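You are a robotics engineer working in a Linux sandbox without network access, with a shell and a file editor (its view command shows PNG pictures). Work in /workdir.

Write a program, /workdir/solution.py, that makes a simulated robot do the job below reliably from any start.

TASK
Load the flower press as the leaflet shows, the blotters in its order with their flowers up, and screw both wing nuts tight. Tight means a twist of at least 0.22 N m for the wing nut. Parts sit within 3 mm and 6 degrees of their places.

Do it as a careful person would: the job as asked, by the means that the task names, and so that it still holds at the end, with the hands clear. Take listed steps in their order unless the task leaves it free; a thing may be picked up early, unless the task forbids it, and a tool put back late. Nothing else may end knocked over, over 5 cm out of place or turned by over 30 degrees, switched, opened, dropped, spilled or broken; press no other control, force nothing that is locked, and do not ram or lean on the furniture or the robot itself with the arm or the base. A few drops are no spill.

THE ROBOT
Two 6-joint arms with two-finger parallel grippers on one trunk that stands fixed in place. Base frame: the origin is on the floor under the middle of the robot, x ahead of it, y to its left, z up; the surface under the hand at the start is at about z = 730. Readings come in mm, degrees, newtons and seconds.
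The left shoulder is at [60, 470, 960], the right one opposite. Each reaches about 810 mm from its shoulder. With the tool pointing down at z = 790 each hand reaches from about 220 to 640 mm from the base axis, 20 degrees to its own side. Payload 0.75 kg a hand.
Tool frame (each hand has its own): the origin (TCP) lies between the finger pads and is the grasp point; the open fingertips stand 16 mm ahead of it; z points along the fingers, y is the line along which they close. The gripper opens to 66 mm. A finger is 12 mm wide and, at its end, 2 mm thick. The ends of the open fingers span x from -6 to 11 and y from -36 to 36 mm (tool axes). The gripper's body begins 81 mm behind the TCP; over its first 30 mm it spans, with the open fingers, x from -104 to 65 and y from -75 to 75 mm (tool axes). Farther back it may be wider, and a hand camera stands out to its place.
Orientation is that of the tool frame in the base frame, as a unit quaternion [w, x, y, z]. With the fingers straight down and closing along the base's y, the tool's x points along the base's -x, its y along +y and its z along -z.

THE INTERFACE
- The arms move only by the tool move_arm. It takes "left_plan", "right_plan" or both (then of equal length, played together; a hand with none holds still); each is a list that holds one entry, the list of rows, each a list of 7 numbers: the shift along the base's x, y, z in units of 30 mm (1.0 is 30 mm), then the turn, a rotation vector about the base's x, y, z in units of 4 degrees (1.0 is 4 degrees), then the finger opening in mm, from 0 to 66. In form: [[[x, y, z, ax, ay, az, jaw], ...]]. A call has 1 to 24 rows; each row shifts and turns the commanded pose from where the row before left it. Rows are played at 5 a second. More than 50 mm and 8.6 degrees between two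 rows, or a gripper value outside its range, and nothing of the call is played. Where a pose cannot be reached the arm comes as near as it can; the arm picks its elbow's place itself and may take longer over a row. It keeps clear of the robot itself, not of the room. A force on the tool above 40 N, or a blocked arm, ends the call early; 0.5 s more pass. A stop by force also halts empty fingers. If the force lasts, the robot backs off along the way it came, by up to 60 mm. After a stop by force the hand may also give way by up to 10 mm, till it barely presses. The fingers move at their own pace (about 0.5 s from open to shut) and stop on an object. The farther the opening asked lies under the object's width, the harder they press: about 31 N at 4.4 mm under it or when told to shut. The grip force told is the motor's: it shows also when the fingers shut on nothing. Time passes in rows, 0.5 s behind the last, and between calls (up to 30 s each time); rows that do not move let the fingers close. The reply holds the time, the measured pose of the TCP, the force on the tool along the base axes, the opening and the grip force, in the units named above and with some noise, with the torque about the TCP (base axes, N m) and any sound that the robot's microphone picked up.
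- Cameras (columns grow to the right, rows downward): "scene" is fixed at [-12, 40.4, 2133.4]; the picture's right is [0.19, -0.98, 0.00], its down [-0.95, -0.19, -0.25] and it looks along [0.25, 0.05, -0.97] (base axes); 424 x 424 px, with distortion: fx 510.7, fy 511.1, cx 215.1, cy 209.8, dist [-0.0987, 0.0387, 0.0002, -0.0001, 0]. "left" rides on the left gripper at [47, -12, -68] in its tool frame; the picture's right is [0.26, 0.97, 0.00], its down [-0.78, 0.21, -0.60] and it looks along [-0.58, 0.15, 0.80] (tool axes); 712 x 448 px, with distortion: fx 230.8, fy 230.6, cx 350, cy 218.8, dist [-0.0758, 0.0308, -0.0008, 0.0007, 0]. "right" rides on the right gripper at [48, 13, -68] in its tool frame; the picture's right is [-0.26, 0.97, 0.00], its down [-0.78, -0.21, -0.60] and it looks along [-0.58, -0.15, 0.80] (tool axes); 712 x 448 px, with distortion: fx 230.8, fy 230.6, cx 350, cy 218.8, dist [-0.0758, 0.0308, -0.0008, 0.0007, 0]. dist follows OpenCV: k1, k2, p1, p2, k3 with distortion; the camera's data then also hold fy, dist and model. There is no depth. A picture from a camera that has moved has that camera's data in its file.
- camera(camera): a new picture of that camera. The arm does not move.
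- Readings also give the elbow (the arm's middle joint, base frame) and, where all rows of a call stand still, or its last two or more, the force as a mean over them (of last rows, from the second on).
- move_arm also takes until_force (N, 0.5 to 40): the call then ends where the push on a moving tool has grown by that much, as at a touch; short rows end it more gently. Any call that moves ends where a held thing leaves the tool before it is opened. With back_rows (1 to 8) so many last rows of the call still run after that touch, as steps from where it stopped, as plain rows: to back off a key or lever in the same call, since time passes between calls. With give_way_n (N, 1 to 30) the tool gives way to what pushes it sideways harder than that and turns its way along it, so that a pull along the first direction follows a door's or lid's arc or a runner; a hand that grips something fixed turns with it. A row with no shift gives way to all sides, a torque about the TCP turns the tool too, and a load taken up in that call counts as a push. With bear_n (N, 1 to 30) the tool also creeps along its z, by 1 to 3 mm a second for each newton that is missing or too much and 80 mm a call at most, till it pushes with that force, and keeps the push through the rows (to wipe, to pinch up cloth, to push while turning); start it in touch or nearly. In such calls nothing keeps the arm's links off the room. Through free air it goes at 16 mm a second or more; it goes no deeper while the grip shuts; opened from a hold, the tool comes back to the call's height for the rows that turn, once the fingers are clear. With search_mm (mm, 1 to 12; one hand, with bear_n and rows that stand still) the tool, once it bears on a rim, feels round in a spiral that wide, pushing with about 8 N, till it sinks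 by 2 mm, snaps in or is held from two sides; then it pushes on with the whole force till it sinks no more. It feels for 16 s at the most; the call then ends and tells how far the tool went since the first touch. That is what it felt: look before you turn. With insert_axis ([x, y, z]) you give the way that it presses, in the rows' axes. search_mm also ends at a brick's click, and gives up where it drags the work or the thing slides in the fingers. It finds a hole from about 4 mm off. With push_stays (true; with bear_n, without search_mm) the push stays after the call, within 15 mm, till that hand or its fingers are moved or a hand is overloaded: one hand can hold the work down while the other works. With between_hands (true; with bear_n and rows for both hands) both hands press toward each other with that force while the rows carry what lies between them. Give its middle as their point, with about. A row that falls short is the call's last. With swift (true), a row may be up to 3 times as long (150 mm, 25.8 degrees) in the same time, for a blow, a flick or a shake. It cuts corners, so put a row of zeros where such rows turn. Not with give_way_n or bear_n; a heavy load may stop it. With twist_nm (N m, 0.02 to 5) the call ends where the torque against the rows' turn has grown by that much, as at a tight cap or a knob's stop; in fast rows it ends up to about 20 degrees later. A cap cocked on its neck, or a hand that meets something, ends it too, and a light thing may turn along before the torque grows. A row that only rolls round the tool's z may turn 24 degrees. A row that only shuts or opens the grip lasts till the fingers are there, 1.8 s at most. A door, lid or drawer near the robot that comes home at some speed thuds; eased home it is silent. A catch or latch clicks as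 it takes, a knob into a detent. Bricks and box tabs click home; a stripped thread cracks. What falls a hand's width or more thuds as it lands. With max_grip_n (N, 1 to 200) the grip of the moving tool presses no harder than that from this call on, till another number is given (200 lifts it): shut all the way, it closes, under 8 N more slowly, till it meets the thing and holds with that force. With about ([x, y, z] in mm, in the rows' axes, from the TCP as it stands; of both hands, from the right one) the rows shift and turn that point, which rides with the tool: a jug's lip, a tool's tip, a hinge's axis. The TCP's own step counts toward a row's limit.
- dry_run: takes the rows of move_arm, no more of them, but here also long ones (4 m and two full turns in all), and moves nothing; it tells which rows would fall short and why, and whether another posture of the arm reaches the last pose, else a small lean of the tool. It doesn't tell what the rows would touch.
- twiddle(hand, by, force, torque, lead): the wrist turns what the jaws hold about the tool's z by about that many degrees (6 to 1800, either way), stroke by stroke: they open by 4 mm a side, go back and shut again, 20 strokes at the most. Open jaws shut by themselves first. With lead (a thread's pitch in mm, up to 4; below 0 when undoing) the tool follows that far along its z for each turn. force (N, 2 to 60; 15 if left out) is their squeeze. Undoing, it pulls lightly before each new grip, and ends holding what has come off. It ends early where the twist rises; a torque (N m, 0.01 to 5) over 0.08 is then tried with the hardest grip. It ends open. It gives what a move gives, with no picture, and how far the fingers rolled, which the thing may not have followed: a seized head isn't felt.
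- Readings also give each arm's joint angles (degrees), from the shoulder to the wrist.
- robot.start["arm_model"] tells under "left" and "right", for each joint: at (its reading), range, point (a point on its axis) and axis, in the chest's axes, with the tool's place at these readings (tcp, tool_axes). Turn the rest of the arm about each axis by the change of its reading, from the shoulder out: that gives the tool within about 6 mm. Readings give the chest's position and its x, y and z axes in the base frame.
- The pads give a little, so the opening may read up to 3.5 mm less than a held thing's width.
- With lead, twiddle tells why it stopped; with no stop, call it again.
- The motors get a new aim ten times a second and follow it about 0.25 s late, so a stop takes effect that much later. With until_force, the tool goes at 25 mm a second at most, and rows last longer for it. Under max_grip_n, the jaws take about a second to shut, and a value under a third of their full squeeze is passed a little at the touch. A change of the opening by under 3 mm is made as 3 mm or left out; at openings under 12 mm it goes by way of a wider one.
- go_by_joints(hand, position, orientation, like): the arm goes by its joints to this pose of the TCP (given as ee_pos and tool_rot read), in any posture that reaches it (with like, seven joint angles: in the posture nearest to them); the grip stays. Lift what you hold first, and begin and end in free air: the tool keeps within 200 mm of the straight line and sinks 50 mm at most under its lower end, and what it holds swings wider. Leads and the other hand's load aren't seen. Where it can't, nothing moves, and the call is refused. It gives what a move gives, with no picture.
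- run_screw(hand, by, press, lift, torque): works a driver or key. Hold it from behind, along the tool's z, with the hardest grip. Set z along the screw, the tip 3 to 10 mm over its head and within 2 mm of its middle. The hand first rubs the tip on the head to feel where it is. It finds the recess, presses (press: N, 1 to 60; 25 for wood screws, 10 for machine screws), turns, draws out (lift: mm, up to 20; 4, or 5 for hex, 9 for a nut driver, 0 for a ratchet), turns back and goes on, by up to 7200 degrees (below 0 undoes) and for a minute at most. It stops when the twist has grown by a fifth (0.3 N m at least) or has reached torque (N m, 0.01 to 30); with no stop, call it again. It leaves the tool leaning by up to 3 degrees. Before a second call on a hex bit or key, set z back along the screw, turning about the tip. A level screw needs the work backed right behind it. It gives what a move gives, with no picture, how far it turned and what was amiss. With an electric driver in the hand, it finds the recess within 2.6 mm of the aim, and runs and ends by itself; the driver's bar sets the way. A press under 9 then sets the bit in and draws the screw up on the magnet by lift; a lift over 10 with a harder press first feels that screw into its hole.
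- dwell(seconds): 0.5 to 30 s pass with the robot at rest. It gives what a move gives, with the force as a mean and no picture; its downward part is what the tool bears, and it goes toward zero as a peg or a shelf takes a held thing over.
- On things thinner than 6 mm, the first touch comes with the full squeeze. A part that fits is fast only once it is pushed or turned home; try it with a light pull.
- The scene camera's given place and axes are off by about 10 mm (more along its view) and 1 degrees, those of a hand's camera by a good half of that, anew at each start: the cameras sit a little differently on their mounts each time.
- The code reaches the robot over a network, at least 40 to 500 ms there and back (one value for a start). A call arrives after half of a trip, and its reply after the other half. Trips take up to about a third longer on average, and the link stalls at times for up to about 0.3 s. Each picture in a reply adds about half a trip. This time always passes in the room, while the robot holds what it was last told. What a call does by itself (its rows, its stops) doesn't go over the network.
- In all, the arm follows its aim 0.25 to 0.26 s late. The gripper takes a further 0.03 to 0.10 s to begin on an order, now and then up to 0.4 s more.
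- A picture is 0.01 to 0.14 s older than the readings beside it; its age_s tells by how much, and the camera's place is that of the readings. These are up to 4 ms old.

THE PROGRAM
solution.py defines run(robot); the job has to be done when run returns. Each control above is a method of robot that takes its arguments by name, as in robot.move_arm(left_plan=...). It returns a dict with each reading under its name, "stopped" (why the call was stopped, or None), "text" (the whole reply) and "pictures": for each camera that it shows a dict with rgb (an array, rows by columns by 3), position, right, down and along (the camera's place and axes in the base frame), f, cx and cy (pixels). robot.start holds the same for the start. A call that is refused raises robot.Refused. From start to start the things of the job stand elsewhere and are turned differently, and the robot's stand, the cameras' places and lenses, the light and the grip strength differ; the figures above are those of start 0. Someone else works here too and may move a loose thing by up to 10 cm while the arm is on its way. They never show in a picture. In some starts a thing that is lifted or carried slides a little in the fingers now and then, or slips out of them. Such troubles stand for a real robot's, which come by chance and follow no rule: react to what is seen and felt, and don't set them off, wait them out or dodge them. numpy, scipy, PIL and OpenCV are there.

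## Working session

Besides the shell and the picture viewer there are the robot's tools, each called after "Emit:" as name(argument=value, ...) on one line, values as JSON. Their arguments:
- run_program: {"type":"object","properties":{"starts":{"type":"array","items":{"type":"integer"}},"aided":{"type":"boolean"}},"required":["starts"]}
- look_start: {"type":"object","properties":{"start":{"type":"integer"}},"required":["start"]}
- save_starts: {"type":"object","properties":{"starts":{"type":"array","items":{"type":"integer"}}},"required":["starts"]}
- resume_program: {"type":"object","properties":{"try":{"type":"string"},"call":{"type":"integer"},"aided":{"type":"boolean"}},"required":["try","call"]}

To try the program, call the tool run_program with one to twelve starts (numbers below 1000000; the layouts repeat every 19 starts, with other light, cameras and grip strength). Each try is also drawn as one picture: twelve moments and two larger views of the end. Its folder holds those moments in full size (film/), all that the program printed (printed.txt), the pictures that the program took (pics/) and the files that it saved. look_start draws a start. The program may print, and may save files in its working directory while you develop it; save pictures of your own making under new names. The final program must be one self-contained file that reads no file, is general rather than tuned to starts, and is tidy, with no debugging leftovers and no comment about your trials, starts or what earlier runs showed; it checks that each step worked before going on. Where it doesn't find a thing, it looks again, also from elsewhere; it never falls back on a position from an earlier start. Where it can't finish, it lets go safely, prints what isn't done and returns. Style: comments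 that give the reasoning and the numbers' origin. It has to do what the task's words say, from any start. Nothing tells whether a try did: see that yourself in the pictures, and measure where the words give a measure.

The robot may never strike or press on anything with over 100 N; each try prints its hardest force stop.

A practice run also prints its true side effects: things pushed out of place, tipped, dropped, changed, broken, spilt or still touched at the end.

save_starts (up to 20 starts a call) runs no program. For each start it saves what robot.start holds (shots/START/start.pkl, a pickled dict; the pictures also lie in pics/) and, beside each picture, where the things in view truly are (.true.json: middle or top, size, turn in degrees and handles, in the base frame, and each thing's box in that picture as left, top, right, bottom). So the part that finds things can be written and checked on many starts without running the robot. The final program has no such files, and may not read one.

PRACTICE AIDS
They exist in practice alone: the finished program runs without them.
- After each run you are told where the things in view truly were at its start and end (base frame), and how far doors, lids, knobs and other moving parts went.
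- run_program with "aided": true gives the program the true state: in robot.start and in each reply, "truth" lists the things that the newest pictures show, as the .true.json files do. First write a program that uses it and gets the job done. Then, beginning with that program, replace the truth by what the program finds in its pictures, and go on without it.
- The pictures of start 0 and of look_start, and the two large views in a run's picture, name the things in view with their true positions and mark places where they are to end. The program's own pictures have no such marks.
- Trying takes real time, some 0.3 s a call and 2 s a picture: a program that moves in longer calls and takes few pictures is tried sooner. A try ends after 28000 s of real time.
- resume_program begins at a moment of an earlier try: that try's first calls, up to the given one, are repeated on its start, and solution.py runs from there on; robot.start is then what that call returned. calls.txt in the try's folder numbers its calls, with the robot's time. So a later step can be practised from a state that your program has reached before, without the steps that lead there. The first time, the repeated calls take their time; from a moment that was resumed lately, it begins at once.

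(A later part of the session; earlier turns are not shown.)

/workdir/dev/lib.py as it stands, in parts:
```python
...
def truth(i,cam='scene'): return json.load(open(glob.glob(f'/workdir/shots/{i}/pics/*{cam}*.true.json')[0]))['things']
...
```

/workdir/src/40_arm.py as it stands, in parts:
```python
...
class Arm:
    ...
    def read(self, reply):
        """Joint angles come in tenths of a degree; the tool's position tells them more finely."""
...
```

```bash
cd /workdir && cat src/50_parts.py src/70_job.py
```

```text
# ---------------------------------------------------------------- the parts
# Their sizes were measured in the hand cameras' pictures.

SHEET_HALF = np.array([26.0, 90.0])
THICKNESS = {"card": 4.0, "white": 3.4, "pink": 3.4, "blue": 3.4, "board": 12.0}
BOLT_Y = 76.0  # bolts and holes lie this far from the middle; 6 mm bolts in 8 mm holes
BOLT_TOP = 70.0
BASE_HALF = np.array([39.8, 104.7])
BASE_LOW, BASE_TOP = 4.0, 16.0  # it stands on feet
SHEET_RISER = 10.0


class Sheet(Body):
    """A card, a blotter or the top board. Origin in the middle of its top, y along it."""

    def __init__(self, kind, T):
        super().__init__(T, spread([4, 4, 4], [1, 1, 3]))
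        self.kind, self.thick = kind, THICKNESS[kind]
        self.backdrop = "solid"  # the kind of its edges: against the mat, or against anything

    def edges(self, eye):
        return box_outline(self.backdrop, SHEET_HALF, -self.thick, 0, eye, 4)

    def corners(self):
        return apply(self.T, box_corners(SHEET_HALF, -self.thick, 0))

    def holes(self):
        """The lower ends of its two holes."""
        return apply(self.T, [[0, -BOLT_Y, -self.thick], [0, BOLT_Y, -self.thick]])


class Press(Body):
    """The base with its bolts and what is stacked on it. Origin on the mat under its middle, y along it."""

    def __init__(self, T):
        super().__init__(T, spread([4, 4, 0.05], [0.03, 0.03, 3]))
        self.top = BASE_TOP

    def edges(self, eye):
        return box_outline("solid", BASE_HALF, BASE_LOW, BASE_TOP - 0.6, eye, 4)  # its top edges are rounded

    def stack(self):
        return apply(self.T, box_corners(SHEET_HALF, BASE_TOP, self.top))

    def bolt(self, end, height=BOLT_TOP):
        return apply(self.T, [0, end * BOLT_Y, height])


class Washer(Body):
    """Origin in the middle of its underside."""

    kind = "washer"
    RADIUS, BORE, THICK = 11.0, 3.3, 3.0

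    def __init__(self, T):
        super().__init__(T, spread([4, 4, 4], [1, 1, 1]))
        self.solids = [cylinder(self.RADIUS, 0, self.THICK)]

    def edges(self, eye):
        return silhouette("metal", self.solids, eye, 1.5)

    def corners(self):
        return apply(self.T, cylinder(self.RADIUS, 0, self.THICK, 8))


class Nut(Body):
    """Origin in the middle of the hub's foot, z along the thread towards the wings, y from wing to wing."""

    kind = "wing nut"
    RADIUS, HUB, WING_THICK = 7.0, 8.7, 3.6
    WING = np.array([[5.6, 1.3], [10.7, 3.0], [17.6, 12.2], [17.1, 17.8], [15.6, 19.4], [13.0, 19.8], [10.9, 18.9],
                     [5.7, 8.7]])

    def __init__(self, T):
        super().__init__(T, spread(4, 5))
        self.solids = [cylinder(self.RADIUS, 0, self.HUB)] + [
            np.array([[face * self.WING_THICK / 2, side * y, z] for y, z in self.WING for face in (-1, 1)])
            for side in (-1, 1)]

    def edges(self, eye):
        return silhouette("brass", self.solids, eye, 1.5)

    def corners(self):
        return apply(self.T, box_corners((5, 16), 0, 20))


def lying_nut(place, yaw, roll):
    """A nut on its side, its middle at a place and its wings towards yaw. It rolls on its hub till a wing touches."""
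    R = rot(EZ * yaw) @ rot(EX * roll) @ np.array([[0.0, 0, 1], [0, -1, 0], [1, 0, 0]])
    return pose(R, place - 10 * R[:, 2])


def sheet_kind(colour_at):
    """Which sheet shows at a place; colour_at gives the colours at points of the sheet's frame."""
    along = np.arange(-44, 45, 2.0)[:, None] * EY
    margin = np.vstack([colour_at(along + x * EX) for x in (-22, 22)])  # bare of flowers and print
    red, green, blue = np.median(margin, 0)
    if greenness(np.array([red, green, blue])) > 0.12:
        return None
    if blue > 1.1 * red:
        return "blue"
    if blue < 0.7 * red and blue < 0.83 * green:
        # Wood and card are alike in colour, but the top board has a dark sprig printed along its middle.
        middle = np.array([colour_at(along + x * EX)[:, 0] for x in range(-6, 7, 2)]).min(0)
        return "board" if (middle < 0.8 * margin[:, 0].reshape(2, -1).min(0)).mean() > 0.35 else "card"
    return "pink" if red > 1.09 * green else "white"


class Overview:
    """The mat from above at a millimetre a pixel, each spot from the picture that shows it best."""

    HALF = MAT_HALF + [70, 60]

    def __init__(self, views, height=SHEET_RISER):
        self.views = views
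        self.points = level_grid(self.HALF, 1, height)
        coarse = self.points[::4, ::4]
        quality = [np.full(coarse.shape[:2], 1e-9)]
        for view in views:
            sight = view.eye - coarse
            free = cv2.erode(view.shows(coarse).astype(np.uint8), np.ones((3, 3)))
            quality.append(free * sight[..., 2] / np.linalg.norm(sight, axis=-1) ** 3)
        source = np.argmax(quality, 0).repeat(4, 0).repeat(4, 1)[:len(self.points), :self.points.shape[1]]
        self.rgb = np.zeros(self.points.shape, np.float32)
        for number, view in enumerate(views, 1):
            self.rgb[source == number] = view.sample(view.project(self.points[source == number]))
        self.on_mat = (abs(self.points[..., :2]) < MAT_HALF - 7).all(-1) & (source > 0)

    def colour_at(self, points):
        index = np.clip(np.round(points[..., :2] + self.HALF), 0, 2 * self.HALF).astype(int)
        return self.rgb[index[..., 0], index[..., 1]]

    def blobs(self, mask, thinnest):
        """Rectangles round the patches of a mask: (pose with y along the long side, width, length, pixels)."""
        kernel = cv2.getStructuringElement(cv2.MORPH_ELLIPSE, (thinnest, thinnest))
        filled = mask.astype(np.uint8)
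        for contour in cv2.findContours(filled, cv2.RETR_LIST, cv2.CHAIN_APPROX_SIMPLE)[0]:
            if cv2.contourArea(contour) < 300:  # the bolt holes
                cv2.fillPoly(filled, [contour], 1)
        count, labels = cv2.connectedComponents(cv2.morphologyEx(filled, cv2.MORPH_OPEN, kernel))
        for label in range(1, count):
            patch = labels == label
            middle, size, angle = cv2.minAreaRect(self.points[patch][:, :2].astype(np.float32))
            angle = wrap(angle + (90 if size[0] > size[1] else 0), 180)
            yield pose(rot(EZ * angle), [*middle, 0]), min(size), max(size), patch

    def boards(self, width, length):
        """Poses of the patches on the mat that have about this size; a thick thing's sides add to it."""
        mask = (greenness(self.rgb) < 0.12) & (self.rgb.max(-1) > 45) & self.on_mat
        return [T for T, w, l, _ in self.blobs(mask, 31) if -6 < w - width < 16 and -10 < l - length < 20]

    def sheets(self):
        found = []
        for T in self.boards(*2 * SHEET_HALF):
            kind = sheet_kind(lambda points: self.colour_at(apply(T, points)))
            if kind:
                found.append(Sheet(kind, shifted(T, (SHEET_RISER + THICKNESS[kind]) * EZ)))
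        return found

    def press(self):
        found = self.boards(*2 * BASE_HALF)
        return Press(found[0]) if found else None


# ---------------------------------------------------------------- the job

PAD_X = sum(TIP_X) / 2  # the middle of a fingertip
TRAVEL_Z = 130.0  # a TCP this high takes fingers and load over the bolts


def tool_pose(point, camera_side, lean, pad):
    """The pose that brings the point pad of the tool to a point, its camera on that side and leaning that way."""
    x = unit(camera_side * [1, 1, 0])
    R = np.c_[x, np.cross(-EZ, x), -EZ] @ rot(EY * -lean)
    return pose(R, point - R @ pad)


def raised(T, height):
    return pose(T[:3, :3], [T[0, 3], T[1, 3], height])


def refit(view, body, reaches, cov):
    """Fit a body to a picture whose pose stays as it is."""
    known, view.cov, body.cov = view.cov, FIXED, cov
    fit([view], [body], reaches)
    view.cov = known


class Job:
    def __init__(self, robot):
        self.robot = robot
        mat = find_mat(View(robot.start["pictures"]["scene"]))
        self.arms = [Arm(robot, hand, inv(mat)) for hand in HANDS]
        self.press = None
        self.sheets = []

    # ---- getting about and looking round

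    def park(self, arm):
        """Up and out to its own end of the mat, clear of the other arm."""
        goal = pose(rot(EZ * -90 * arm.side) @ DOWN, [-40, arm.side * 420, 210])
        if norm(gap(goal, arm.tool)[:3]) > 40:
            self.travel(arm, goal)

    def travel(self, arm, goal, height=TRAVEL_Z):
        """Go over everything on the mat to a pose."""
        here = arm.tool
        stops = [raised(T, height) for T in (here, goal) if T[2, 3] < height - 8]
        arm.move(*stops, goal)

    def work_with(self, arm):
        for other in self.arms:
            if other is not arm:
                self.park(other)

    def survey_pictures(self, arm):
        """Pictures of this arm's half of the mat. The turned one also tells the wrist's errors apart."""
        pictures = []
        for x, y, distance, yaw in ((-110, 200, 330, 0), (80, 200, 300, 0), (0, 280, 260, -90)):
            self.travel(arm, arm.viewpoint(np.array([x, y * arm.side, 0.0]), distance, yaw * arm.side))
            pictures.append(arm.still_snapshot())
        return pictures

    def begin(self):
        views = []
        for arm in sorted(self.arms, key=lambda arm: arm.side * arm.tool[1, 3]):  # the one nearer the middle first
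            views += arm.calibrate(self.survey_pictures(arm) + [self.robot.start["pictures"][arm.hand]])
        self.take_stock(views)

    def take_stock(self, views):
        overview = Overview(views)
        self.press = overview.press()
        fit(views, [self.press], (8, 4, 2))
        self.sheets = overview.sheets()
        for sheet in self.sheets:
            fit([view for view in views if view.shows(sheet.place)], [sheet], (8, 4, 2))
        self.overview = overview

    def look(self, arm):
        view = arm.look()
        if self.press.top > BASE_TOP:
            view.add_screen(self.press.stack())
        return view

    def see_press(self, view):
        refit(view, self.press, (10, 5, 2), spread([3, 3, 0.05], [0.03, 0.03, 2]))
        note("press", self.press.place, "%.2f" % heading(self.press.T[:3, 0]), self.press.seen, self.press.expected, view.locked, GRID.seen)
        if self.press.seen < 15 or self.press.share < 0.5:
            raise Trouble("the press isn't where it was")

    # ---- sheets

    def sheet_on_press(self, sheet, height):
        """The sheet's pose over the press with its underside at a height, lying the way round that it does."""
        flip = 0 if sheet.T[:3, 1] @ self.press.T[:3, 1] > 0 else 180
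        return self.press.T @ pose(rot(EZ * flip), [0, 0, height + sheet.thick])

    def plan_sheet(self, sheet):
        """The arm, and its tool's pose in the sheet's frame, that reach both the sheet and the press.

        The grip lies off the middle towards the camera, which then sees both ends. A far press
        takes a grip nearer the end and a tool that leans.
        """
        pad = np.array([PAD_X, 0, TIP_Z - min(sheet.thick / 2 + 3.5, 7)])
        stations = [sheet.T, shifted(sheet.T, 100 * EZ)] + [self.sheet_on_press(sheet, z) for z in (BASE_TOP, 100)]
        options = [(lean + 0.3 * offset + 0.05 * norm(sheet.place - arm.shoulder), arm,
                    tool_pose(np.array([0, end * offset, -sheet.thick / 2]), end * EY, lean, pad))
                   for arm in self.arms for end in (-1, 1) for offset in (55, 66, 78) for lean in range(0, 41, 2)
                   if end * sheet.T[:3, 1] @ (arm.shoulder - self.press.place) > 0]
        for _, arm, grip in sorted(options, key=lambda option: option[0]):
            if all(arm.reaches(T @ grip, MAX_STRETCH - 6) for T in stations):
                return arm, grip
        raise Trouble(f"the {sheet.kind} is out of reach")

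    def pick_sheet(self, sheet):
        arm, grip = self.plan_sheet(sheet)
        note("grip", sheet.kind, arm.hand, grip[:3, 3], "%.0f" % angle_between(grip[:3, 2], -EZ))
        self.work_with(arm)
        self.travel(arm, shifted(sheet.T @ grip, 70 * EZ))
        for height, reaches in ((22, (12, 6, 3, 2)), (0, (6, 3, 2))):
            view = self.look(arm)
            refit(view, sheet, reaches, spread([4, 4, 3], [0.3, 0.5, 3]))
            note("sheet", sheet.place, rotvec(sheet.T), sheet.seen, sheet.expected, view.locked, GRID.seen)
            if sheet.share < 0.6:
                raise Trouble(f"the {sheet.kind} isn't where it was")
            goal = shifted(sheet.T @ grip, height * EZ)
            arm.move(goal, speed=20)
            arm.settle(goal, (1.2, 3, 2.5 if height else 1.2, 1, 1, 0.7))
        note("at grip", gap(arm.tool, goal))
        arm.grip(0, 31 if sheet.kind == "board" else 15)
        note("opening", arm.opening, arm.reply[arm.hand + "_grip_force"])
        if abs(arm.opening - 2 * SHEET_HALF[0]) > 5:
            raise Trouble(f"the fingers missed the {sheet.kind}")
        arm.held, sheet.in_hand = sheet, inv(arm.tool) @ sheet.T
        sheet.in_hand[1, 3] = 0
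        sheet.backdrop = "any"
        arm.move(shifted(arm.tool, (BOLT_TOP + 20 - sheet.place[2] + sheet.thick) * EZ), speed=25)
        self.see_held(arm, self.look(arm))
        return arm

    def see_held(self, arm, view):
        """Measure how the held part sits; between the pads it can slide and pivot, but hardly more."""
        part, tool = arm.held, arm.tool
        to_part = lever(part.place - tool[:3, 3]) @ both_axes(tool)
        before = part.in_hand
        fits = []
        for reaches in ((4, 3, 2), (14, 8, 4, 2)):
            part.T = tool @ before
            refit(view, part, reaches, to_part @ spread([3, 0.6, 2], [0.7, 3, 0.7]) @ to_part.T)
            fits.append((part.share, part.T))
            if part.share > 0.85:
                break
        share, part.T = max(fits, key=lambda found: found[0])
        part.in_hand = inv(tool) @ part.T
        note("held", gap(inv(part.in_hand), inv(before)), "%.2f" % share, part.expected, view.locked, GRID.seen)
        if share < 0.4:
            raise Trouble("the load isn't in the fingers")

    def place_sheet(self, arm, sheet):
        def tool_for(height):
            return self.sheet_on_press(sheet, height) @ inv(sheet.in_hand)

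        def misses():
            sheet.T = arm.tool @ sheet.in_hand
            holes = apply(inv(self.press.T), sheet.holes())
            return holes - np.sign(holes[:, 1:2]) * BOLT_Y * EY - BOLT_TOP * EZ

        arm.move(shifted(tool_for(BOLT_TOP + 22), -85 * self.press.T[:3, 0] * np.sign(self.press.T[0, 0])))
        view = self.look(arm)
        self.see_held(arm, view)
        self.see_press(view)
        arm.move(tool_for(BOLT_TOP + 16), tool_for(BOLT_TOP + 7), speed=25)
        self.see_held(arm, self.look(arm))
        tolerance = (0.6, 0.6, 2, 0.7, 1, 0.4)
        for attempt in range(8):
            miss = arm.settle(arm.above(tool_for(BOLT_TOP - 1), 5), tolerance, self.press.bolt(0), 12, dipping=True)
            note("hover", "%.1f" % miss, misses().ravel())
            arm.dip(misses()[:, 2].max() + 3)
            note("by readings", misses().ravel())
            self.see_held(arm, self.look(arm))
            note("down", misses().ravel())
            if (misses()[:, 2] < -1.2).all():
                break
            arm.dip(-5)
            self.see_held(arm, self.look(arm))
        else:
            raise Trouble(f"the {sheet.kind} doesn't go over the bolts")
        lowest = min(apply(tool_for(0), [[x, 0, TIP_Z + 1] for x in TIP_X])[:, 2].min(), 0)
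        goal = tool_for(max(self.press.top, BASE_TOP - lowest) + 1)
        arm.move(goal, speed=8, free=False)
        self.see_held(arm, self.look(arm))
        note("bottom", misses().ravel(), gap(arm.tool, goal))
        arm.grip(OPEN)
        arm.held = None
        self.press.top += sheet.thick
        arm.move(shifted(arm.tool, (TRAVEL_Z - arm.tool[2, 3]) * EZ), speed=25)
        view = self.look(arm)
        self.see_press(view)
        sheet.T = self.sheet_on_press(sheet, self.press.top - sheet.thick)
        note("on top:", sheet_kind(lambda points: view.sample(view.project(apply(sheet.T, points)))))

    def load(self, kind):
        sheet = min((sheet for sheet in self.sheets if sheet.kind == kind), key=lambda sheet: -sheet.place[1] + sheet.place[0])
        self.sheets.remove(sheet)
        self.place_sheet(self.pick_sheet(sheet), sheet)
```

```bash
cd /workdir && for f in dev/harness.py dev/lib.py dev/common.py dev/exp5.py dev/exp9.py dev/exp10.py dev/exp12.py dev/exp14.py dev/exp15.py; do echo "### $f"; cat $f; done; cat tmp/v.py; ls runs tmp
```

```text
### dev/harness.py


# ======== dev harness (not part of the final program)
import pickle as _pk, time as _tm, traceback as _tb, io as _io
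np.set_printoptions(suppress=True,linewidth=200,precision=2)
class Proxy:
    def __init__(s,robot,n=0):
        s.r=robot;s.start=robot.start;s.Refused=robot.Refused;s.log=[];s.n=n;s.truth=robot.start.get('truth');s.t=0
    def __getattr__(s,name):
        if name.startswith('__'): raise AttributeError(name)
        f=getattr(s.r,name)
        def call(**k):
            r=f(**k);s.n+=1
            if isinstance(r,dict):
                s.t=r.get('time',s.t)
                if r.get('truth'): s.truth=r['truth']
                s.log.append((name,k,{a:({c:{x:y for x,y in p.items() if x!='rgb'} for c,p in b.items()} if a=='pictures' else b) for a,b in r.items()}))
                extra=[l for l in r.get('text','').split('\n') if l and not l.startswith(('left_','right_','time:','chest')) and 'joints allow' not in l]
                if extra and name!='camera' and name!='dry_run': print('  [%d %s] %s'%(s.n,name,' | '.join(extra)[:400]))
            else: s.log.append((name,k,r))
            return r
        return call
    def save(s):
        _pk.dump(dict(start={k:v for k,v in s.start.items()},log=s.log),open('log.pkl','wb'))
class _P(_pk.Pickler):
    def persistent_id(s,o):
        if isinstance(o,Proxy): return 'robot'
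        if isinstance(o,type) and globals().get(o.__name__) is o: return 'cls:'+o.__name__
        for n in ('RIM','GRID'):
            if o is globals()[n]: return 'cls:'+n
def dump_state(o,fn):
    with open(fn,'wb') as f: _P(f).dump(o)
def load_state(fn,robot):
    class U(_pk.Unpickler):
        def persistent_load(s,p): return robot if p=='robot' else globals()[p[4:]]
    return U(open(fn,'rb')).load()
_OUT=[None,None]
def note(*a):
    if _OUT[0] is None: return print(*a)
    print('%d'%_OUT[1].n,*a,file=_OUT[0],flush=True)
def dev_run(robot,steps,resume=None):
    """steps: list of (name, fn(job)); resume: (state file, index of first step)"""
    import sys
    robot=Proxy(robot);_OUT[:]=[open('out.txt','w'),robot];so=sys.stdout;sys.stdout=_OUT[0];first=0;msg='done'
    try:
        if resume:
            job=load_state(resume,robot);first=job._next;robot.n=job._n
        else: job=Job(robot)
        for i,(name,fn) in list(enumerate(steps))[first:]:
            note('=====',name,'t=%.0f'%robot.t);fn(job);job._next=i+1;job._n=robot.n
            ov=job.__dict__.pop('overview',None);dump_state(job,'s%02d_%s.pkl'%(i,name));job.overview=ov
            note('saved after',name)
    except Exception as e:
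        _tb.print_exc(file=_OUT[0]);msg='%s: %r'%(name if 'name' in dir() else '',e)
    robot.save();sys.stdout=so;print(msg)
### dev/lib.py
import sys,json,glob,pickle,time,os
for _f in sorted(glob.glob('/workdir/src/*.py')): exec(compile(open(_f).read(),_f,'exec'))
np.set_printoptions(suppress=True,linewidth=200,precision=2)
def loadpic(f):
    p=json.load(open(f.replace('.png','.json')));p['rgb']=cv2.imread(f)[:,:,::-1].copy();return p
def load(f): return View(loadpic(f))
def shot(i): return pickle.load(open(f'/workdir/shots/{i}/start.pkl','rb'))
def truth(i,cam='scene'): return json.load(open(glob.glob(f'/workdir/shots/{i}/pics/*{cam}*.true.json')[0]))['things']
def draw(view,bodies,scale=2,reach=3):
    im=cv2.resize((255*np.clip(view.rgb[:,:,::-1]/255.,0,1)**.8).astype(np.uint8),None,fx=scale,fy=scale,interpolation=cv2.INTER_CUBIC)
    def dot(u,c): cv2.circle(im,tuple(((u+.5)*scale-.5).round().astype(int).tolist()),1,c,-1)
    for b in bodies:
        E=b.edges(apply(inv(b.T),view.eye))
        if not E: continue
        P=apply(b.T,np.vstack([e[1] for e in E]));P=P[view.shows(P,b)]
        for u in view.project(P): dot(u,(0,0,255))
        (pts,px,n),_=match_edges(view,b,reach)
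        if len(pts):
            e=abs(((view.project(apply(b.T,pts))-px)*n).sum(1))
            for u in view.project(apply(b.T,pts))[e<1]: dot(u,(255,255,0))
    return im
def crop(v,P,w=22,N=330,marks=None):
    c=v.T[:3,3];z=unit(P-c);x=unit(np.cross(z,EZ));y=np.cross(z,x)
    g=(np.arange(N)+.5)/N*2*w-w
    W=P+x*g[None,:,None]+y*g[:,None,None]
    im=cv2.remap(np.clip(v.rgb[:,:,::-1],0,255).astype(np.uint8),v.project(W).astype(np.float32),None,cv2.INTER_CUBIC)
    if marks is not None:
        for m in marks:
            d=m-c;d=d/(d@z)*norm(P-c);cv2.circle(im,(int((d@x+w)/2/w*N),int((d@y+w)/2/w*N)),1,(0,0,255),-1)
    return im
def sheet(ims,cols,fn):
    ims=list(ims)
    while len(ims)%cols: ims.append(np.zeros_like(ims[0]))
    cv2.imwrite(fn,np.vstack([np.hstack(ims[r:r+cols]) for r in range(0,len(ims),cols)]))
exec(open('/workdir/dev/harness.py').read())
class Replay:
    """Plays back a logged try; tolerant of a different number of moves between pictures."""
    class Refused(Exception): pass
    def __init__(s,d,at=0):
        D=pickle.load(open(d+'/log.pkl','rb'));s.start=D['start'];s.log=D['log'];s.i=at;s.last=s.start;s.n=at
        s.files=[f for f in sorted(glob.glob(d+'/pics/*.png')) if not os.path.basename(f).startswith('000_')]
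        cams=[i for i,e in enumerate(s.log) if e[0]=='camera'];s.files=dict(zip(cams,s.files[-len(cams):] if cams else []))
    def picture(s,i):
        c=s.log[i][1]['camera'];p=dict(s.log[i][2]['pictures'][c]);p['rgb']=cv2.imread(s.files[i])[:,:,::-1].copy();return p
    def camera(s,camera):
        while s.log[s.i][0]!='camera': s.i+=1
        assert s.log[s.i][1]['camera']==camera,(s.i,camera);s.i+=1;s.n=s.i
        return {'pictures':{camera:s.picture(s.i-1)}}
    def __getattr__(s,name):
        if name.startswith('__'): raise AttributeError(name)
        def call(**k):
            if s.i<len(s.log) and s.log[s.i][0]!='camera': s.last=s.log[s.i][2];s.i+=1;s.n=s.i
            return s.last
        return call
def looks(d,arms=None,R=None,first=0):
    """yield (call number, arm, view) for each hand picture of a try, calibrating as the program does"""
    R=R or Replay(d)
    if arms is None: arms=load_state(d+'/s00_begin.pkl',R).arms
    arms={a.hand:a for a in arms}
    for i,(name,k,r) in enumerate(R.log):
        if name!='camera':
            if isinstance(r,dict) and 'left_opening' in r:
                for a in arms.values(): a.read(r)
        elif k['camera'] in arms and i>=first:
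            a=arms[k['camera']];yield i+1,a,R.picture(i)
def show(v,b,w=26,N=300,at=None,label='',dots=True):
    E=b.edges(apply(inv(b.T),v.eye));P=apply(b.T,np.vstack([e[1] for e in E]))
    im=crop(v,apply(b.T,[0,0,10 if getattr(b,'kind','')=='wing nut' else 0]) if at is None else at,w,N,P if dots else None)
    cv2.putText(im,label,(4,14),0,.5,(255,255,255),1);return im
### dev/common.py
VIEWS=[]
def keep(name,arm,v,*bodies):
    import copy
    VIEWS.append((name,v,arm.tool,[copy.deepcopy(b) for b in bodies]));dump_state(VIEWS,'views.pkl')
def pick(j,arm,part,grip,opening,squeeze,cov):
    j.work_with(arm)
    j.travel(arm,shifted(part.T@grip,60*EZ));arm.grip(opening)
    for height,reaches in ((22,(10,6,3,2)),(0,(5,3,2))):
        v=j.look(arm);refit(v,part,reaches,cov);keep('pre',arm,v,part)
        note('part',part.place,part.T[2,:3],part.seen,part.expected,v.locked)
        goal=shifted(part.T@grip,height*EZ);arm.move(goal,speed=20,free=height>0)
        arm.settle(goal,(1.2,1.2,2.5 if height else 1.2,1.5,1.5,2),free=height>0)
    note('at grip',gap(arm.tool,goal));v=j.look(arm);keep('open',arm,v,part)
    arm.grip(0,squeeze);note('opening',arm.opening,arm.reply[arm.hand+'_grip_force'])
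    arm.held,part.in_hand=part,inv(arm.tool)@part.T
    v=j.look(arm);keep('shut',arm,v,part)
    arm.move(shifted(arm.tool,85*EZ),speed=25)
    v=j.look(arm)
    try: j.see_held(arm,v)
    except Trouble as e: note(e)
    keep('held',arm,v,part)
def obstacles(j,arm):
    P=j.press
    return [apply(arm.calibration.base,PLATFORM),apply(P.T,box_corners(BASE_HALF,0,BASE_TOP)),P.stack()]+[shifted(pose(),P.bolt(e,0))[:3,3]+box_corners((3,3),0,70) for e in (-1,1)]
def wing_grips(nut):
    up=np.sign(nut.T[2,0])
    for side in (-1,1):
        w=nut.T[:3,:3]@[0,side*np.sin(np.radians(31)),np.cos(np.radians(31))]
        g=apply(nut.T,[0,side*11.0,12.0]);floor=apply(nut.T,[0,0,5])[2]-7
        for lean in range(-40,46,5):
            for cam in (1,-1):
                T=tool_pose(g,cam*w,cam*lean,np.array([PAD_X,0,TIP_Z-4.5]))
                low=apply(T,[[x,0,16] for x in TIP_X])[:,2].min()
                T=shifted(T,max(0,floor+0.3-low)*EZ)
                yield side,lean,cam,g[2]-floor,T
def stands(j,arm,in_hand):
    out=[]
    for yaw in range(0,360,15):
        N=j.press.T@pose(rot(EZ*yaw),[0,arm.side*25,56]);T=N@inv(in_hand)
        if arm.reaches(T) and arm.reaches(shifted(T,60*EZ)):
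            c=clearance(T,16,[o for o in obstacles(j,arm)]);q=arm.joints_for(T)
            # fingertips are near the board by design
            c2=clearance(shifted(T,8*EZ),16,obstacles(j,arm))
            if c2>8: out.append((abs(q[3])*.3+max(0,50-q[4])+max(0,abs(q[5])-120),yaw,N,T,q))
    return sorted(out,key=lambda o:o[0])
def jmove(arm,goal):
    q0,q1=arm.q,arm.joints_for(goal);n=int(abs(q1-q0).max()/5)+3;s=np.arange(1,n+1)/n
    arm.follow([q0+k*(q1-q0) for k in s*s*(3-2*s)])
### dev/exp5.py
def run(robot):
    steps=[('begin',Job.begin)]+[(k,lambda j,k=k:j.load(k)) for k in 'card white card pink card blue card board'.split()]
    dev_run(robot,steps)
### dev/exp9.py
VIEWS=[]
def keep(name,arm,v,*bodies):
    import copy
    VIEWS.append((name,v,arm.tool,[copy.deepcopy(b) for b in bodies]));dump_state(VIEWS,'views.pkl')
def pick(j,arm,part,grip,opening,squeeze,cov):
    j.work_with(arm)
    j.travel(arm,shifted(part.T@grip,60*EZ));arm.grip(opening)
    for height,reaches in ((22,(10,6,3,2)),(0,(5,3,2))):
        v=j.look(arm);refit(v,part,reaches,cov);keep('pre',arm,v,part)
        note('part',part.place,part.T[2,:3],part.seen,part.expected,v.locked)
        goal=shifted(part.T@grip,height*EZ);arm.move(goal,speed=20,free=height>0)
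        arm.settle(goal,(1.2,1.2,2.5 if height else 1.2,1.5,1.5,2),free=height>0)
    note('at grip',gap(arm.tool,goal));v=j.look(arm);keep('open',arm,v,part)
    arm.grip(0,squeeze);note('opening',arm.opening,arm.reply[arm.hand+'_grip_force'])
    arm.held,part.in_hand=part,inv(arm.tool)@part.T
    v=j.look(arm);keep('shut',arm,v,part)
    arm.move(shifted(arm.tool,85*EZ),speed=25)
    v=j.look(arm)
    try: j.see_held(arm,v)
    except Trouble as e: note(e)
    keep('held',arm,v,part)
def washer(j,end):
    arm=j.arms[0 if end>0 else 1];j.press.top=56
    w=Washer(pose(np.eye(3),[-105,end*115,8]))
    grip=tool_pose(np.array([0,0,1.5]),end*EY,0,np.array([PAD_X,0,TIP_Z-4]))
    pick(j,arm,w,grip,36,31,spread([4,4,0.3],0.5))
    def tool_for(h):
        return pose(np.eye(3),j.press.bolt(end,h))@inv(w.in_hand)
    def miss():
        w.T=arm.tool@w.in_hand;return w.place-j.press.bolt(end)
    arm.move(shifted(tool_for(90),-45*EX));v=j.look(arm);j.see_held(arm,v);j.see_press(v);keep('beside',arm,v,w,j.press)
    arm.move(tool_for(86),tool_for(77),speed=25);v=j.look(arm);keep('over',arm,v,w,j.press)
    for k in range(6):
        m=arm.settle(arm.above(tool_for(69.3),5),(.45,.45,3,2,2,3),j.press.bolt(end),12,dipping=True);note('hover %.1f'%m,miss())
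        v=j.look(arm);keep('hover',arm,v,w,j.press);note('seen',miss())
        arm.dip(miss()[2]+4);note('read',miss());v=j.look(arm);keep('down',arm,v,w,j.press);note('down',miss())
        if miss()[2]>.8:
            arm.dip(miss()[2]+4);note('read',miss());v=j.look(arm);keep('down',arm,v,w,j.press);note('down',miss())
        if miss()[2]<-1.5: break
        arm.dip(-5);j.look(arm)
    else: raise Trouble('no')
    arm.move(tool_for(59.5),speed=6,free=False);v=j.look(arm);keep('bottom',arm,v,w,j.press);note('bottom',miss())
    arm.grip(36);arm.held=None;arm.move(raised(arm.tool,100),speed=25);v=j.look(arm);w.T=pose(np.eye(3),j.press.bolt(end,56));j.see_press(v);keep('after',arm,v,w,j.press)
def run(robot):
    steps=[None]*9+[('w1',lambda j:washer(j,1)),('w2',lambda j:washer(j,-1))]
    dev_run(robot,steps,'/workdir/runs/011_start1/s08_board.pkl')
### dev/exp10.py
def obstacles(j,arm):
    P=j.press
    return [apply(arm.calibration.base,PLATFORM),apply(P.T,box_corners(BASE_HALF,0,BASE_TOP)),P.stack()]+[shifted(pose(),P.bolt(e,0))[:3,3]+box_corners((3,3),0,70) for e in (-1,1)]
def wing_grips(nut):
    up=np.sign(nut.T[2,0])
    for side in (-1,1):
        w=nut.T[:3,:3]@[0,side*np.sin(np.radians(31)),np.cos(np.radians(31))]
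        g=apply(nut.T,[0,side*11.0,12.0]);floor=apply(nut.T,[0,0,5])[2]-7
        for lean in range(-40,46,5):
            for cam in (1,-1):
                T=tool_pose(g,cam*w,cam*lean,np.array([PAD_X,0,TIP_Z-4.5]))
                low=apply(T,[[x,0,16] for x in TIP_X])[:,2].min()
                T=shifted(T,max(0,floor+0.3-low)*EZ)
                yield side,lean,cam,g[2]-floor,T
def stands(j,arm,in_hand):
    out=[]
    for yaw in range(0,360,15):
        N=j.press.T@pose(rot(EZ*yaw),[0,arm.side*25,56]);T=N@inv(in_hand)
        if arm.reaches(T) and arm.reaches(shifted(T,60*EZ)):
            c=clearance(T,16,[o for o in obstacles(j,arm)]);q=arm.joints_for(T)
            # fingertips are near the board by design
            c2=clearance(shifted(T,8*EZ),16,obstacles(j,arm))
            if c2>8: out.append((abs(q[3])*.3+max(0,50-q[4])+max(0,abs(q[5])-120),yaw,N,T,q))
    return sorted(out,key=lambda o:o[0])
def jmove(arm,goal):
    q0,q1=arm.q,arm.joints_for(goal);n=int(abs(q1-q0).max()/5)+3;s=np.arange(1,n+1)/n
    arm.follow([q0+k*(q1-q0) for k in s*s*(3-2*s)])
def nutpick(j,place,yaw):
    arm=j.arms[0];j.work_with(arm)
    j.travel(arm,arm.viewpoint(np.array(place,float),150));v=j.look(arm)
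    best=[]
    for roll in (-20,20):
        n=Nut(lying_nut(np.array(place,float),yaw,roll));refit(v,n,(8,4,2,2),spread([4,4,.7],[3,3,10]));note(roll,n.seen,n.expected,n.place,n.T[2,:3]);best.append((n.seen,roll,n));keep('first',arm,v,n)
    nut=max(best,key=lambda b:b[:2])[2]
    opts=[]
    for side,lean,cam,h,T in wing_grips(nut):
        if lean<25 or not arm.reaches(T) or not arm.reaches(shifted(T,80*EZ)): continue
        c=clearance(T,20,obstacles(j,arm))
        S=stands(j,arm,inv(T)@nut.T) if c>5 else []
        note(side,lean,cam,'%.0f %.0f'%(h,c),[(round(s[0]),s[1]) for s in S[:3]])
        if S: opts.append((abs(lean-35)+10*(cam>0)-h-min(c,20),side,lean,cam,T))
    for o in sorted(opts,key=lambda o:o[0]):
        if arm.clears(shifted(o[4],80*EZ),o[4]): break
        note('not clear',o[:4],arm.dry['text'][:200])
    note('take',o[:4]);j.nut=nut
    pick(j,arm,nut,inv(nut.T)@o[4],19,31,spread([3,3,.7],[3,3,6]))
def stand(j):
    arm=j.arms[0];nut=arm.held
    _,yaw,N,T,q=stands(j,arm,nut.in_hand)[0];note(yaw,q)
    arm.move(raised(arm.tool,140));jmove(arm,raised(T,140))
    arm.move(shifted(T,14*EZ));v=j.look(arm);keep('over',arm,v,nut)
    arm.settle(shifted(T,4*EZ),(2,2,1.5,2,2,4));v=j.look(arm);keep('hover',arm,v,nut);note(v.locked,nut.place,nut.T[:3,2])
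    arm.dip(nut.place[2]-56+2);v=j.look(arm);keep('down',arm,v,nut);note(nut.place,nut.T[:3,2])
    arm.grip(17);arm.held=None;v=j.look(arm);keep('open',arm,v,nut)
    arm.move(shifted(arm.tool,-22*arm.tool[:3,2]+6*EZ),speed=12);v=j.look(arm);keep('back',arm,v,nut)
    nut.T=pose(rot(EZ*heading(nut.T[:3,0])),[*nut.place[:2],56])
    arm.move(raised(arm.tool,140))
def run(robot):
    steps=[None]*11+[('pick',lambda j:nutpick(j,(-153,30,7),71)),('stand',stand)]
    dev_run(robot,steps,'/workdir/runs/016_start1/s10_w2.pkl')
### dev/exp12.py
def rd(arm): 
    r=arm.reply;h=arm.hand;return np.array(r[h+'_contact_force']),np.array(r[h+'_ft_torque'])
def regrasp(j):
    arm=j.arms[0];old=j.nut;nut=j.nut=Nut(shifted(old.T,[3,0,0]))
    opts=[]
    for s in (1,-1):
        g=tool_pose(np.array([0,0,14.]),s*EX,0,np.array([0,0,8.]));q=arm.joints_for(nut.T@g);opts.append((abs(q[5]),s,g))
    g=min(opts,key=lambda o:o[0])[2]
    jmove(arm,raised(nut.T@g,140))
    pick(j,arm,nut,g,50,31,spread([4,4,.4],[.3,.3,8]))
def miss(j,arm):
    nut=j.nut;nut.T=arm.tool@nut.in_hand;return nut.place-j.press.bolt(1)
def land(j):
    arm=j.arms[0];nut=arm.held;end=1
    note('in hand',nut.in_hand[:3,3],nut.in_hand[:3,2])
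    def tool_for(h,yaw): return pose(rot(EZ*yaw),j.press.bolt(end,h))@inv(nut.in_hand)
    yaw=min(range(0,360,5),key=lambda y:abs(arm.joints_for(tool_for(75,y))[5]-160));note(yaw,arm.joints_for(tool_for(75,yaw)))
    jmove(arm,tool_for(105,yaw));v=j.look(arm);j.see_press(v);j.see_held(arm,v);keep('high',arm,v,nut)
    note('in hand',nut.in_hand[:3,3],nut.in_hand[:3,2])
    arm.move(tool_for(78,yaw),speed=25);v=j.look(arm);keep('over',arm,v,nut)
    m=arm.settle(arm.above(tool_for(70.3,yaw),5),(.45,.45,3,1,1,5),j.press.bolt(end),12,dipping=True);note('hover %.1f'%m,miss(j,arm),*rd(arm))
    v=j.look(arm);keep('hover',arm,v,nut,j.press);note('seen',miss(j,arm))
    arm.dip(miss(j,arm)[2]+4);note('read',miss(j,arm),*rd(arm));v=j.look(arm);keep('down',arm,v,nut,j.press);note('down',miss(j,arm))
    if miss(j,arm)[2]>1.8:
        arm.dip(miss(j,arm)[2]+4);note('read',miss(j,arm),*rd(arm));v=j.look(arm);keep('down',arm,v,nut,j.press);note('down',miss(j,arm))
def turn(j):
    arm=j.arms[0];nut=arm.held
    for k in range(4):
        z=arm.command[:3,2];rows=[[0,0,0,*(z*16/4),0]]*5
        why=arm.send(rows);arm.command=arm.command@pose(rot(EZ*80))
        note('turn',why,arm.q[5].round(),miss(j,arm),*rd(arm),arm.opening);v=j.look(arm);j.see_held(arm,v);j.see_press(v);keep('turn',arm,v,nut);note('  seen',miss(j,arm),v.locked)
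def twid(j):
    arm=j.arms[0];nut=j.nut
    for k in range(2):
        r=j.robot.twiddle(hand='left',by=360,force=15,lead=1);arm.read(r);arm.held=None
        note(arm.q,miss(j,arm),*rd(arm),arm.opening);v=j.look(arm);keep('tw',arm,v,nut);note('  seen',miss(j,arm),v.locked)
def run(robot):
    steps=[None]*13+[('regrasp',regrasp),('land',land),('turn',turn),('twid',twid)]
    dev_run(robot,steps,'/workdir/runs/017_start1/s12_stand.pkl')
### dev/exp14.py
def rd(arm): 
    r=arm.reply;h=arm.hand;return np.array(r[h+'_contact_force']),np.array(r[h+'_ft_torque'])
def seen(j,arm,tag):
    nut=j.nut;v=j.look(arm);T=nut.T;best=[]
    refit(v,j.press,(10,5,2),spread([3,3,0.05],[0.03,0.03,2]))
    for d in (0,-8,8):
        nut.T=pose(rot(EZ*(heading(T[:3,0])+d)),j.press.bolt(1,j.z));refit(v,nut,(6,3,2),spread([1.5,1.5,.7],[.5,.5,8]));best.append((nut.seen,d,nut.T))
        if nut.share>.8: break
    nut.seen,_,nut.T=max(best,key=lambda b:b[:2]);keep(tag,arm,v,nut)
    note('  ',tag,nut.place,'%.1f'%heading(nut.T[:3,0]),nut.seen,nut.expected,v.locked,'in hand',(inv(arm.tool)@nut.T)[:3,3],'%.1f'%wrap(heading(nut.T[:3,0])-heading(arm.tool[:3,0]),180),'press',j.press.place[:2],'%.1f'%heading(j.press.T[:3,0]),j.press.seen)
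def lagnow(arm): return wrap(arm.chain.inverse(arm.command)-arm.q)
def sync(j):
    arm=j.arms[0];j.z=59;arm.friction.state[:,0]=[0.1,-0.4,0.4,0,-1.1,0];arm.friction.cov[:,0,0]=.3
    arm.grip(50);arm.move(raised(arm.tool,120));note(lagnow(arm),arm.friction.state[:,0])
    for k in range(2):
        like=[0.]*7
        for i,u in enumerate(arm.chain.used): like[u]=float(arm.q[i])
        t=arm.reply['time'];q=arm.q
        r=j.robot.go_by_joints(hand='left',position=[float(x) for x in arm.command[:3,3]],orientation=to_quaternion(arm.command[:3,:3]),like=like);arm.read(r)
        note('gbj',r['time']-t,r['stopped'],arm.q-q,lagnow(arm))
        arm.move(shifted(arm.tool,10*EZ));note('up',lagnow(arm),arm.friction.state[:,0])
        arm.move(shifted(arm.tool,-10*EZ));note('down',lagnow(arm),arm.friction.state[:,0])
    for a in (150,-150):
        arm.bear(0);T=arm.tool;arm.roll(-a,22);note('roll',gap(arm.tool,T),lagnow(arm))
def hub(j):
    arm=j.arms[0];nut=j.nut;seen(j,arm,'above')
    goals=[pose(rot(EZ*(heading(nut.T[:3,0])+90+s-25)),nut.place)@tool_pose(np.array([0,0,4.]),EX,0,np.array([0,0,TIP_Z])) for s in (0,180)]
    goal=min(goals,key=lambda T:abs(arm.joints_for(T)[5]-70));note(arm.joints_for(goal))
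    arm.move(shifted(goal,30*EZ));seen(j,arm,'over');arm.move(goal,speed=10);m=arm.settle(goal,(1,1,1.5,1.5,1.5,5));seen(j,arm,'open')
    arm.bear(0);arm.grip(0,31);note(arm.opening);seen(j,arm,'shut')
def steps_(j):
    arm=j.arms[0];nut=j.nut;h=inv(arm.tool)@nut.T
    for P in (4,8):
        arm.bear(P);arm.send([[0,0,0,0,0,0,0]]*4);note(P,*rd(arm),(arm.tool@h)[:3,3],lagnow(arm))
    for k in range(26):
        q=arm.q[5];arm.roll(5.9,2);a=rd(arm);arm.send([[0,0,0,0,0,0,0]]*4);nut.T=moved(nut.T,np.array([0,0,0,0,0,-3]))
        note('step',k,'%.1f'%arm.q[5],lagnow(arm)[5].round(2),a[1][2],*rd(arm),arm.opening);seen(j,arm,'step')
        if abs(rd(arm)[1][2])>.5 or heading(j.press.T[:3,0])<-6: break
def run(robot):
    steps=[None]*17+[('sync',sync),('hub',hub),('steps',steps_)]
    dev_run(robot,steps,'/workdir/runs/023_start1/s16_strokes.pkl')
### dev/exp15.py
def rd(arm): 
    r=arm.reply;h=arm.hand;return np.array(r[h+'_contact_force']),np.array(r[h+'_ft_torque'])
def seen(j,arm,tag):
    nut=j.nut;v=j.look(arm);T=nut.T;best=[]
    refit(v,j.press,(10,5,2),spread([3,3,0.05],[0.03,0.03,2]))
    for d in (0,-8,8):
        nut.T=pose(rot(EZ*(heading(T[:3,0])+d)),j.press.bolt(1,j.z));refit(v,nut,(6,3,2),spread([1.5,1.5,.7],[.5,.5,8]));best.append((nut.seen,d,nut.T))
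        if nut.share>.8: break
    nut.seen,_,nut.T=max(best,key=lambda b:b[:2]);keep(tag,arm,v,nut)
    note('  ',tag,nut.place,'%.1f'%heading(nut.T[:3,0]),nut.seen,nut.expected,v.locked,'in hand',(inv(arm.tool)@nut.T)[:3,3],'%.1f'%wrap(heading(nut.T[:3,0])-heading(arm.tool[:3,0]),180),'press',j.press.place[:2],'%.1f'%heading(j.press.T[:3,0]),j.press.seen)
def lagnow(arm): return wrap(arm.chain.inverse(arm.command)-arm.q)

def sync(j):
    arm=j.arms[0];j.z=64.3;nut=j.nut;nut.T=arm.tool@nut.in_hand
    arm.bear(0);arm.grip(50);arm.held=None;arm.move(raised(arm.tool,120))
    arm.friction.state[:,0]=[0.04,-1.05,-0.45,0.09,0.1,-0.1];arm.command=arm.chain.forward(arm.q+arm.friction.state[:,0])[0];arm.restate()
    arm.move(shifted(arm.tool,10*EZ));arm.move(shifted(arm.tool,-10*EZ));note(arm.friction.state[:,0])
def hubpose(j,arm,q5):
    nut=j.nut
    goals=[pose(rot(EZ*(heading(nut.T[:3,0])+90+s-22)),nut.place)@tool_pose(np.array([0,0,4.]),EX,0,np.array([0,0,TIP_Z])) for s in (0,180)]
    return min(goals,key=lambda T:abs(arm.joints_for(T)[5]-q5))
def strokes(j):
    arm=j.arms[0];nut=j.nut;seen(j,arm,'above');goal=hubpose(j,arm,100);note(arm.joints_for(goal))
    arm.move(shifted(goal,30*EZ));seen(j,arm,'over');arm.move(hubpose(j,arm,100),speed=10)
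    for k in range(16):
        seen(j,arm,'open');j.z=nut.place[2]
        m=arm.settle(hubpose(j,arm,arm.q[5]),(1.2,1.5,2,1.5,1.5,6));note('settled %.1f'%m)
        arm.grip(0,31);h=inv(arm.tool)@nut.T;q=arm.q[5];arm.bear(2);note('bear',*rd(arm),arm.opening)
        why=arm.roll(180,8,twist_nm=0.1);nut.T=arm.tool@h;j.z-=.5
        note('stroke',k,why,'%.1f'%(q-arm.q[5]),*rd(arm),arm.opening,nut.place,lagnow(arm))
        if why or abs(heading(j.press.T[:3,0]))>14: break
        arm.bear(0);arm.grip(50);arm.roll(-180,22)
    seen(j,arm,'snug')
def run(robot):
    steps=[None]*16+[('sync',sync),('strokes',strokes)]
    dev_run(robot,steps,'/workdir/runs/019_start1/s15_turn.pkl')
exec(open('/workdir/dev/lib.py').read())
V=load_state(sys.argv[1]+'/views.pkl',None);a=int(sys.argv[2]);b=int(sys.argv[3]);w=float(sys.argv[4]) if len(sys.argv)>4 else 24
print(len(V))
sheet([show(v,B[0],w,label='%d %s'%(i,n)) for i,(n,v,T,B) in list(enumerate(V))[a:b]],5,'tmp/a.png')
runs:
002_start1
003_start1
004_start1
005_start11
005_start2
006_start0
006_start11
006_start17
006_start6
007_start0
008_start0
009_start0
010_start1
010_start17
011_start1
011_start17
012_start1
013_start1
014_start1
015_start1
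016_start1
017_start1
018_start1
019_start1
020_start1
021_start1
022_start1
023_start1
024_start1
025_start1

tmp:
V.pkl
V2.pkl
a.png
an1.py
an10.py
an2.py
an3.py
an4.py
an5.py
an6.py
an7.py
an8.py
an9.py
b.png
k_0l.png
k_0r.png
k_1l.png
k_1r.png
k_2l.png
k_2r.png
k_3l.png
k_3r.png
k_4l.png
k_4r.png
k_5l.png
k_5r.png
sc0.png
sc1.png
t1.py
t10.py
t11.py
t2.py
t20.py
t21.py
t22.py
t23.py
t24.py
t25.py
t26.py
t27.py
t3.py
t30.py
t31.py
t32.py
t33.py
t34.py
t4.py
t5.py
t6.py
t7.py
t8.py
t9.py
v.py
views6.pkl
z.py
```

View /workdir/start0/pics/000_scene.png

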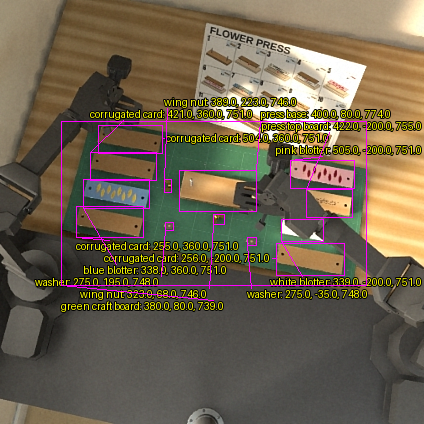

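```bash
cd /workdir && ls runs/006_start0 runs/006_start0/pics runs/025_start1 runs/025_start1/film; python3 - <<'E'
exec(open('dev/lib.py').read())
for t in truth(0): print(t)
E
head -c 1500 runs/025_start1/out.txt
```

```text
runs/006_start0:
arms.pkl
calls.txt
film
film.png
log.pkl
pics
printed.txt
solution.py

runs/006_start0/pics:
000_left.json
000_left.png
000_right.json
000_right.png
000_scene.json
000_scene.png
002_right.json
002_right.png
005_right.json
005_right.png
007_right.json
007_right.png
010_left.json
010_left.png
012_left.json
012_left.png
015_left.json
015_left.png
025_left.json
025_left.png
035_left.json
035_left.png
045_left.json
045_left.png
054_left.json
054_left.png
064_left.json
064_left.png
074_left.json
074_left.png
084_left.json
084_left.png
095_left.json
095_left.png
107_right.json
107_right.png
116_right.json
116_right.png
125_right.json
125_right.png
134_right.json
134_right.png
143_right.json
143_right.png
152_right.json
152_right.png
161_right.json
161_right.png
171_right.json
171_right.png

runs/025_start1:
calls.txt
film
film.png
log.pkl
out.txt
pics
printed.txt
s16_sync.pkl
s17_strokes.pkl
solution.py
views.pkl

runs/025_start1/film:
00_641s.png
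01_676s.png
02_676s.png
03_713s.png
04_713s.png
05_752s.png
06_752s.png
07_795s.png
08_795s.png
09_838s.png
10_838s.png
11_843s.png
{'name': 'corrugated card', 'centre': [255.0, 360.0, 751.0], 'size': [180.0, 52.0, 4.0], 'yaw': -90.0, 'tilt': 0, 'foot_top_z': [749.0, 753.0], 'box': [76, 206, 143, 237]}
{'name': 'white blotter', 'centre': [339.0, -200.0, 751.0], 'size': [180.0, 52.0, 4.0], 'yaw': -90.0, 'tilt': 0, 'foot_top_z': [749.0, 752.0], 'box': [281, 219, 323, 241]}
{'name': 'corrugated card', 'centre': [421.0, 360.0, 751.0], 'size': [180.0, 52.0, 4.0], 'yaw': -90.0, 'tilt': 0, 'foot_top_z': [749.0, 753.0], 'box': [90, 152, 156, 180]}
{'name': 'pink blotter', 'centre': [505.0, -200.0, 751.0], 'size': [180.0, 52.0, 4.0], 'yaw': -90.0, 'tilt': 0, 'foot_top_z': [749.0, 752.0], 'box': [290, 160, 354, 188]}
{'name': 'corrugated card', 'centre': [256.0, -200.0, 751.0], 'size': [180.0, 52.0, 4.0], 'yaw': -90.0, 'tilt': 0, 'foot_top_z': [749.0, 753.0], 'box': [276, 243, 344, 275]}
{'name': 'blue blotter', 'centre': [338.0, 360.0, 751.0], 'size': [180.0, 52.0, 4.0], 'yaw': -90.0, 'tilt': 0, 'foot_top_z': [749.0, 752.0], 'box': [83, 179, 149, 208]}
{'name': 'corrugated card', 'centre': [504.0, 360.0, 751.0], 'size': [180.0, 52.0, 4.0], 'yaw': -90.0, 'tilt': 0, 'foot_top_z': [749.0, 753.0], 'box': [98, 125, 162, 153]}
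{'name': 'press top board', 'centre': [422.0, -200.0, 755.0], 'size': [180.0, 52.0, 12.0], 'yaw': -90.0, 'tilt': 0, 'foot_top_z': [749.0, 761.0], 'box': [306, 189, 352, 217]}
{'name': 'washer', 'centre': [275.0, 195.0, 748.0], 'size': [22.0, 22.0, 3.0], 'yaw': -90.0, 'tilt': 0, 'foot_top_z': [747.0, 750.0], 'box': [165, 222, 173, 230]}
{'name': 'washer', 'centre': [275.0, -35.0, 748.0], 'size': [22.0, 22.0, 3.0], 'yaw': -90.0, 'tilt': 0, 'foot_top_z': [747.0, 750.0], 'box': [247, 237, 256, 245]}
{'name': 'wing nut', 'centre': [323.0, 68.0, 746.0], 'size': [36.0, 14.0, 20.0], 'yaw': -44.0, 'tilt': 90, 'foot_top_z': [739.0, 753.0], 'box': [213, 214, 224, 224]}
{'name': 'wing nut', 'centre': [389.0, 223.0, 746.0], 'size': [36.0, 14.0, 20.0], 'yaw': -169.0, 'tilt': 90, 'foot_top_z': [739.0, 753.0], 'box': [164, 179, 171, 192]}
{'name': 'press base', 'centre': [400.0, 80.0, 774.0], 'size': [210.0, 80.0, 70.0], 'yaw': -90.0, 'tilt': 0, 'foot_top_z': [739.0, 809.0], 'box': [179, 170, 256, 211]}
{'name': 'green craft board', 'centre': [380.0, 80.0, 739.0], 'size': [820.0, 340.0, 19.0], 'yaw': -90.0, 'tilt': 0, 'foot_top_z': [730.0, 749.0], 'box': [61, 121, 366, 285]}
442 ===== sync t=0
448 [ 0.04 -1.07 -0.53  0.09  0.13 -0.1 ]
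448 saved after sync
448 ===== strokes t=649
449    above [15.44 76.44 64.81] -29.3 46 62 True in hand [ 2.26 -2.65 54.74] 0.5 press [18.6   1.02] 2.2 49
449 [49.22 38.2  79.38 -5.54 63.05 87.94]
452    over [14.98 76.44 64.67] -29.7 48 55 True in hand [-1.15 -1.55 46.07] -68.1 press [18.05  1.27] 2.3 27
454    open [14.95 76.6  64.46] -29.2 44 54 True in hand [ 0.79 -1.31 17.81] -67.6 press [17.94  1.23] 2.2 25
455 settled 0.7
457 bear [ 0.8 -0.1  9.4] [0.09 0.14 0.02] 12.4
458 stroke 0 None 179.4 [ 0.3 -1.1  5.9] [-0.04  0.07  0.05] 12.4 [16.53 76.25 63.95] [ 0.16 -0.19 -0.13  0.07 -0.01 -0.62]
462    open [14.39 76.05 64.44] 150.9 50 54 True in hand [ 1.3   0.78 21.08] -67.8 press [17.76  1.01] 2.4 26
465 settled 0.4
467 bear [-0.1  0.5  7.5] [-0.09  0.05  0.03] 12.4
468 stroke 1 None 179.3 [1.5 0.4 8.4] [-0.04  0.06  0.1 ] 12.4 [15.36 77.37 63.71] [ 0.37 -0.04 -0.2   0.17  0.18 -0.52]
472    open [14.05 76.15 64.19] -28.9 49 55 True in hand [ 2.58 -0.76 19.52] -68.0 press [17.53  1.2 ] 2.4 25
473 settled 0.4
475 bear [-0.7  0.7  8.4] [-0.08  0.    0.06] 12.4
476 stroke 2 None 179.6 [ 1.4 -0.3  6.7] [0.04 0.11 0.09] 12.4 [16.79 77.21 63.81] [ 0.39 -0.04 -0.1  -0.08  0.1  -0.31]
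480    open [14.22 76.13 63.73] 151.6 46 54 True in hand [ 2.17  0.14 19.49] -68.0 press [17.61  1.22] 2.4 25
481 settled 0.5
483 bear [-1.1  1.3  4.8] [-0.12 -0.04  0.01] 12.4
484 stroke 3 None 179.5 [ 2.  -0.8  3.9] [0.12 0.07 0.08] 12.4
```

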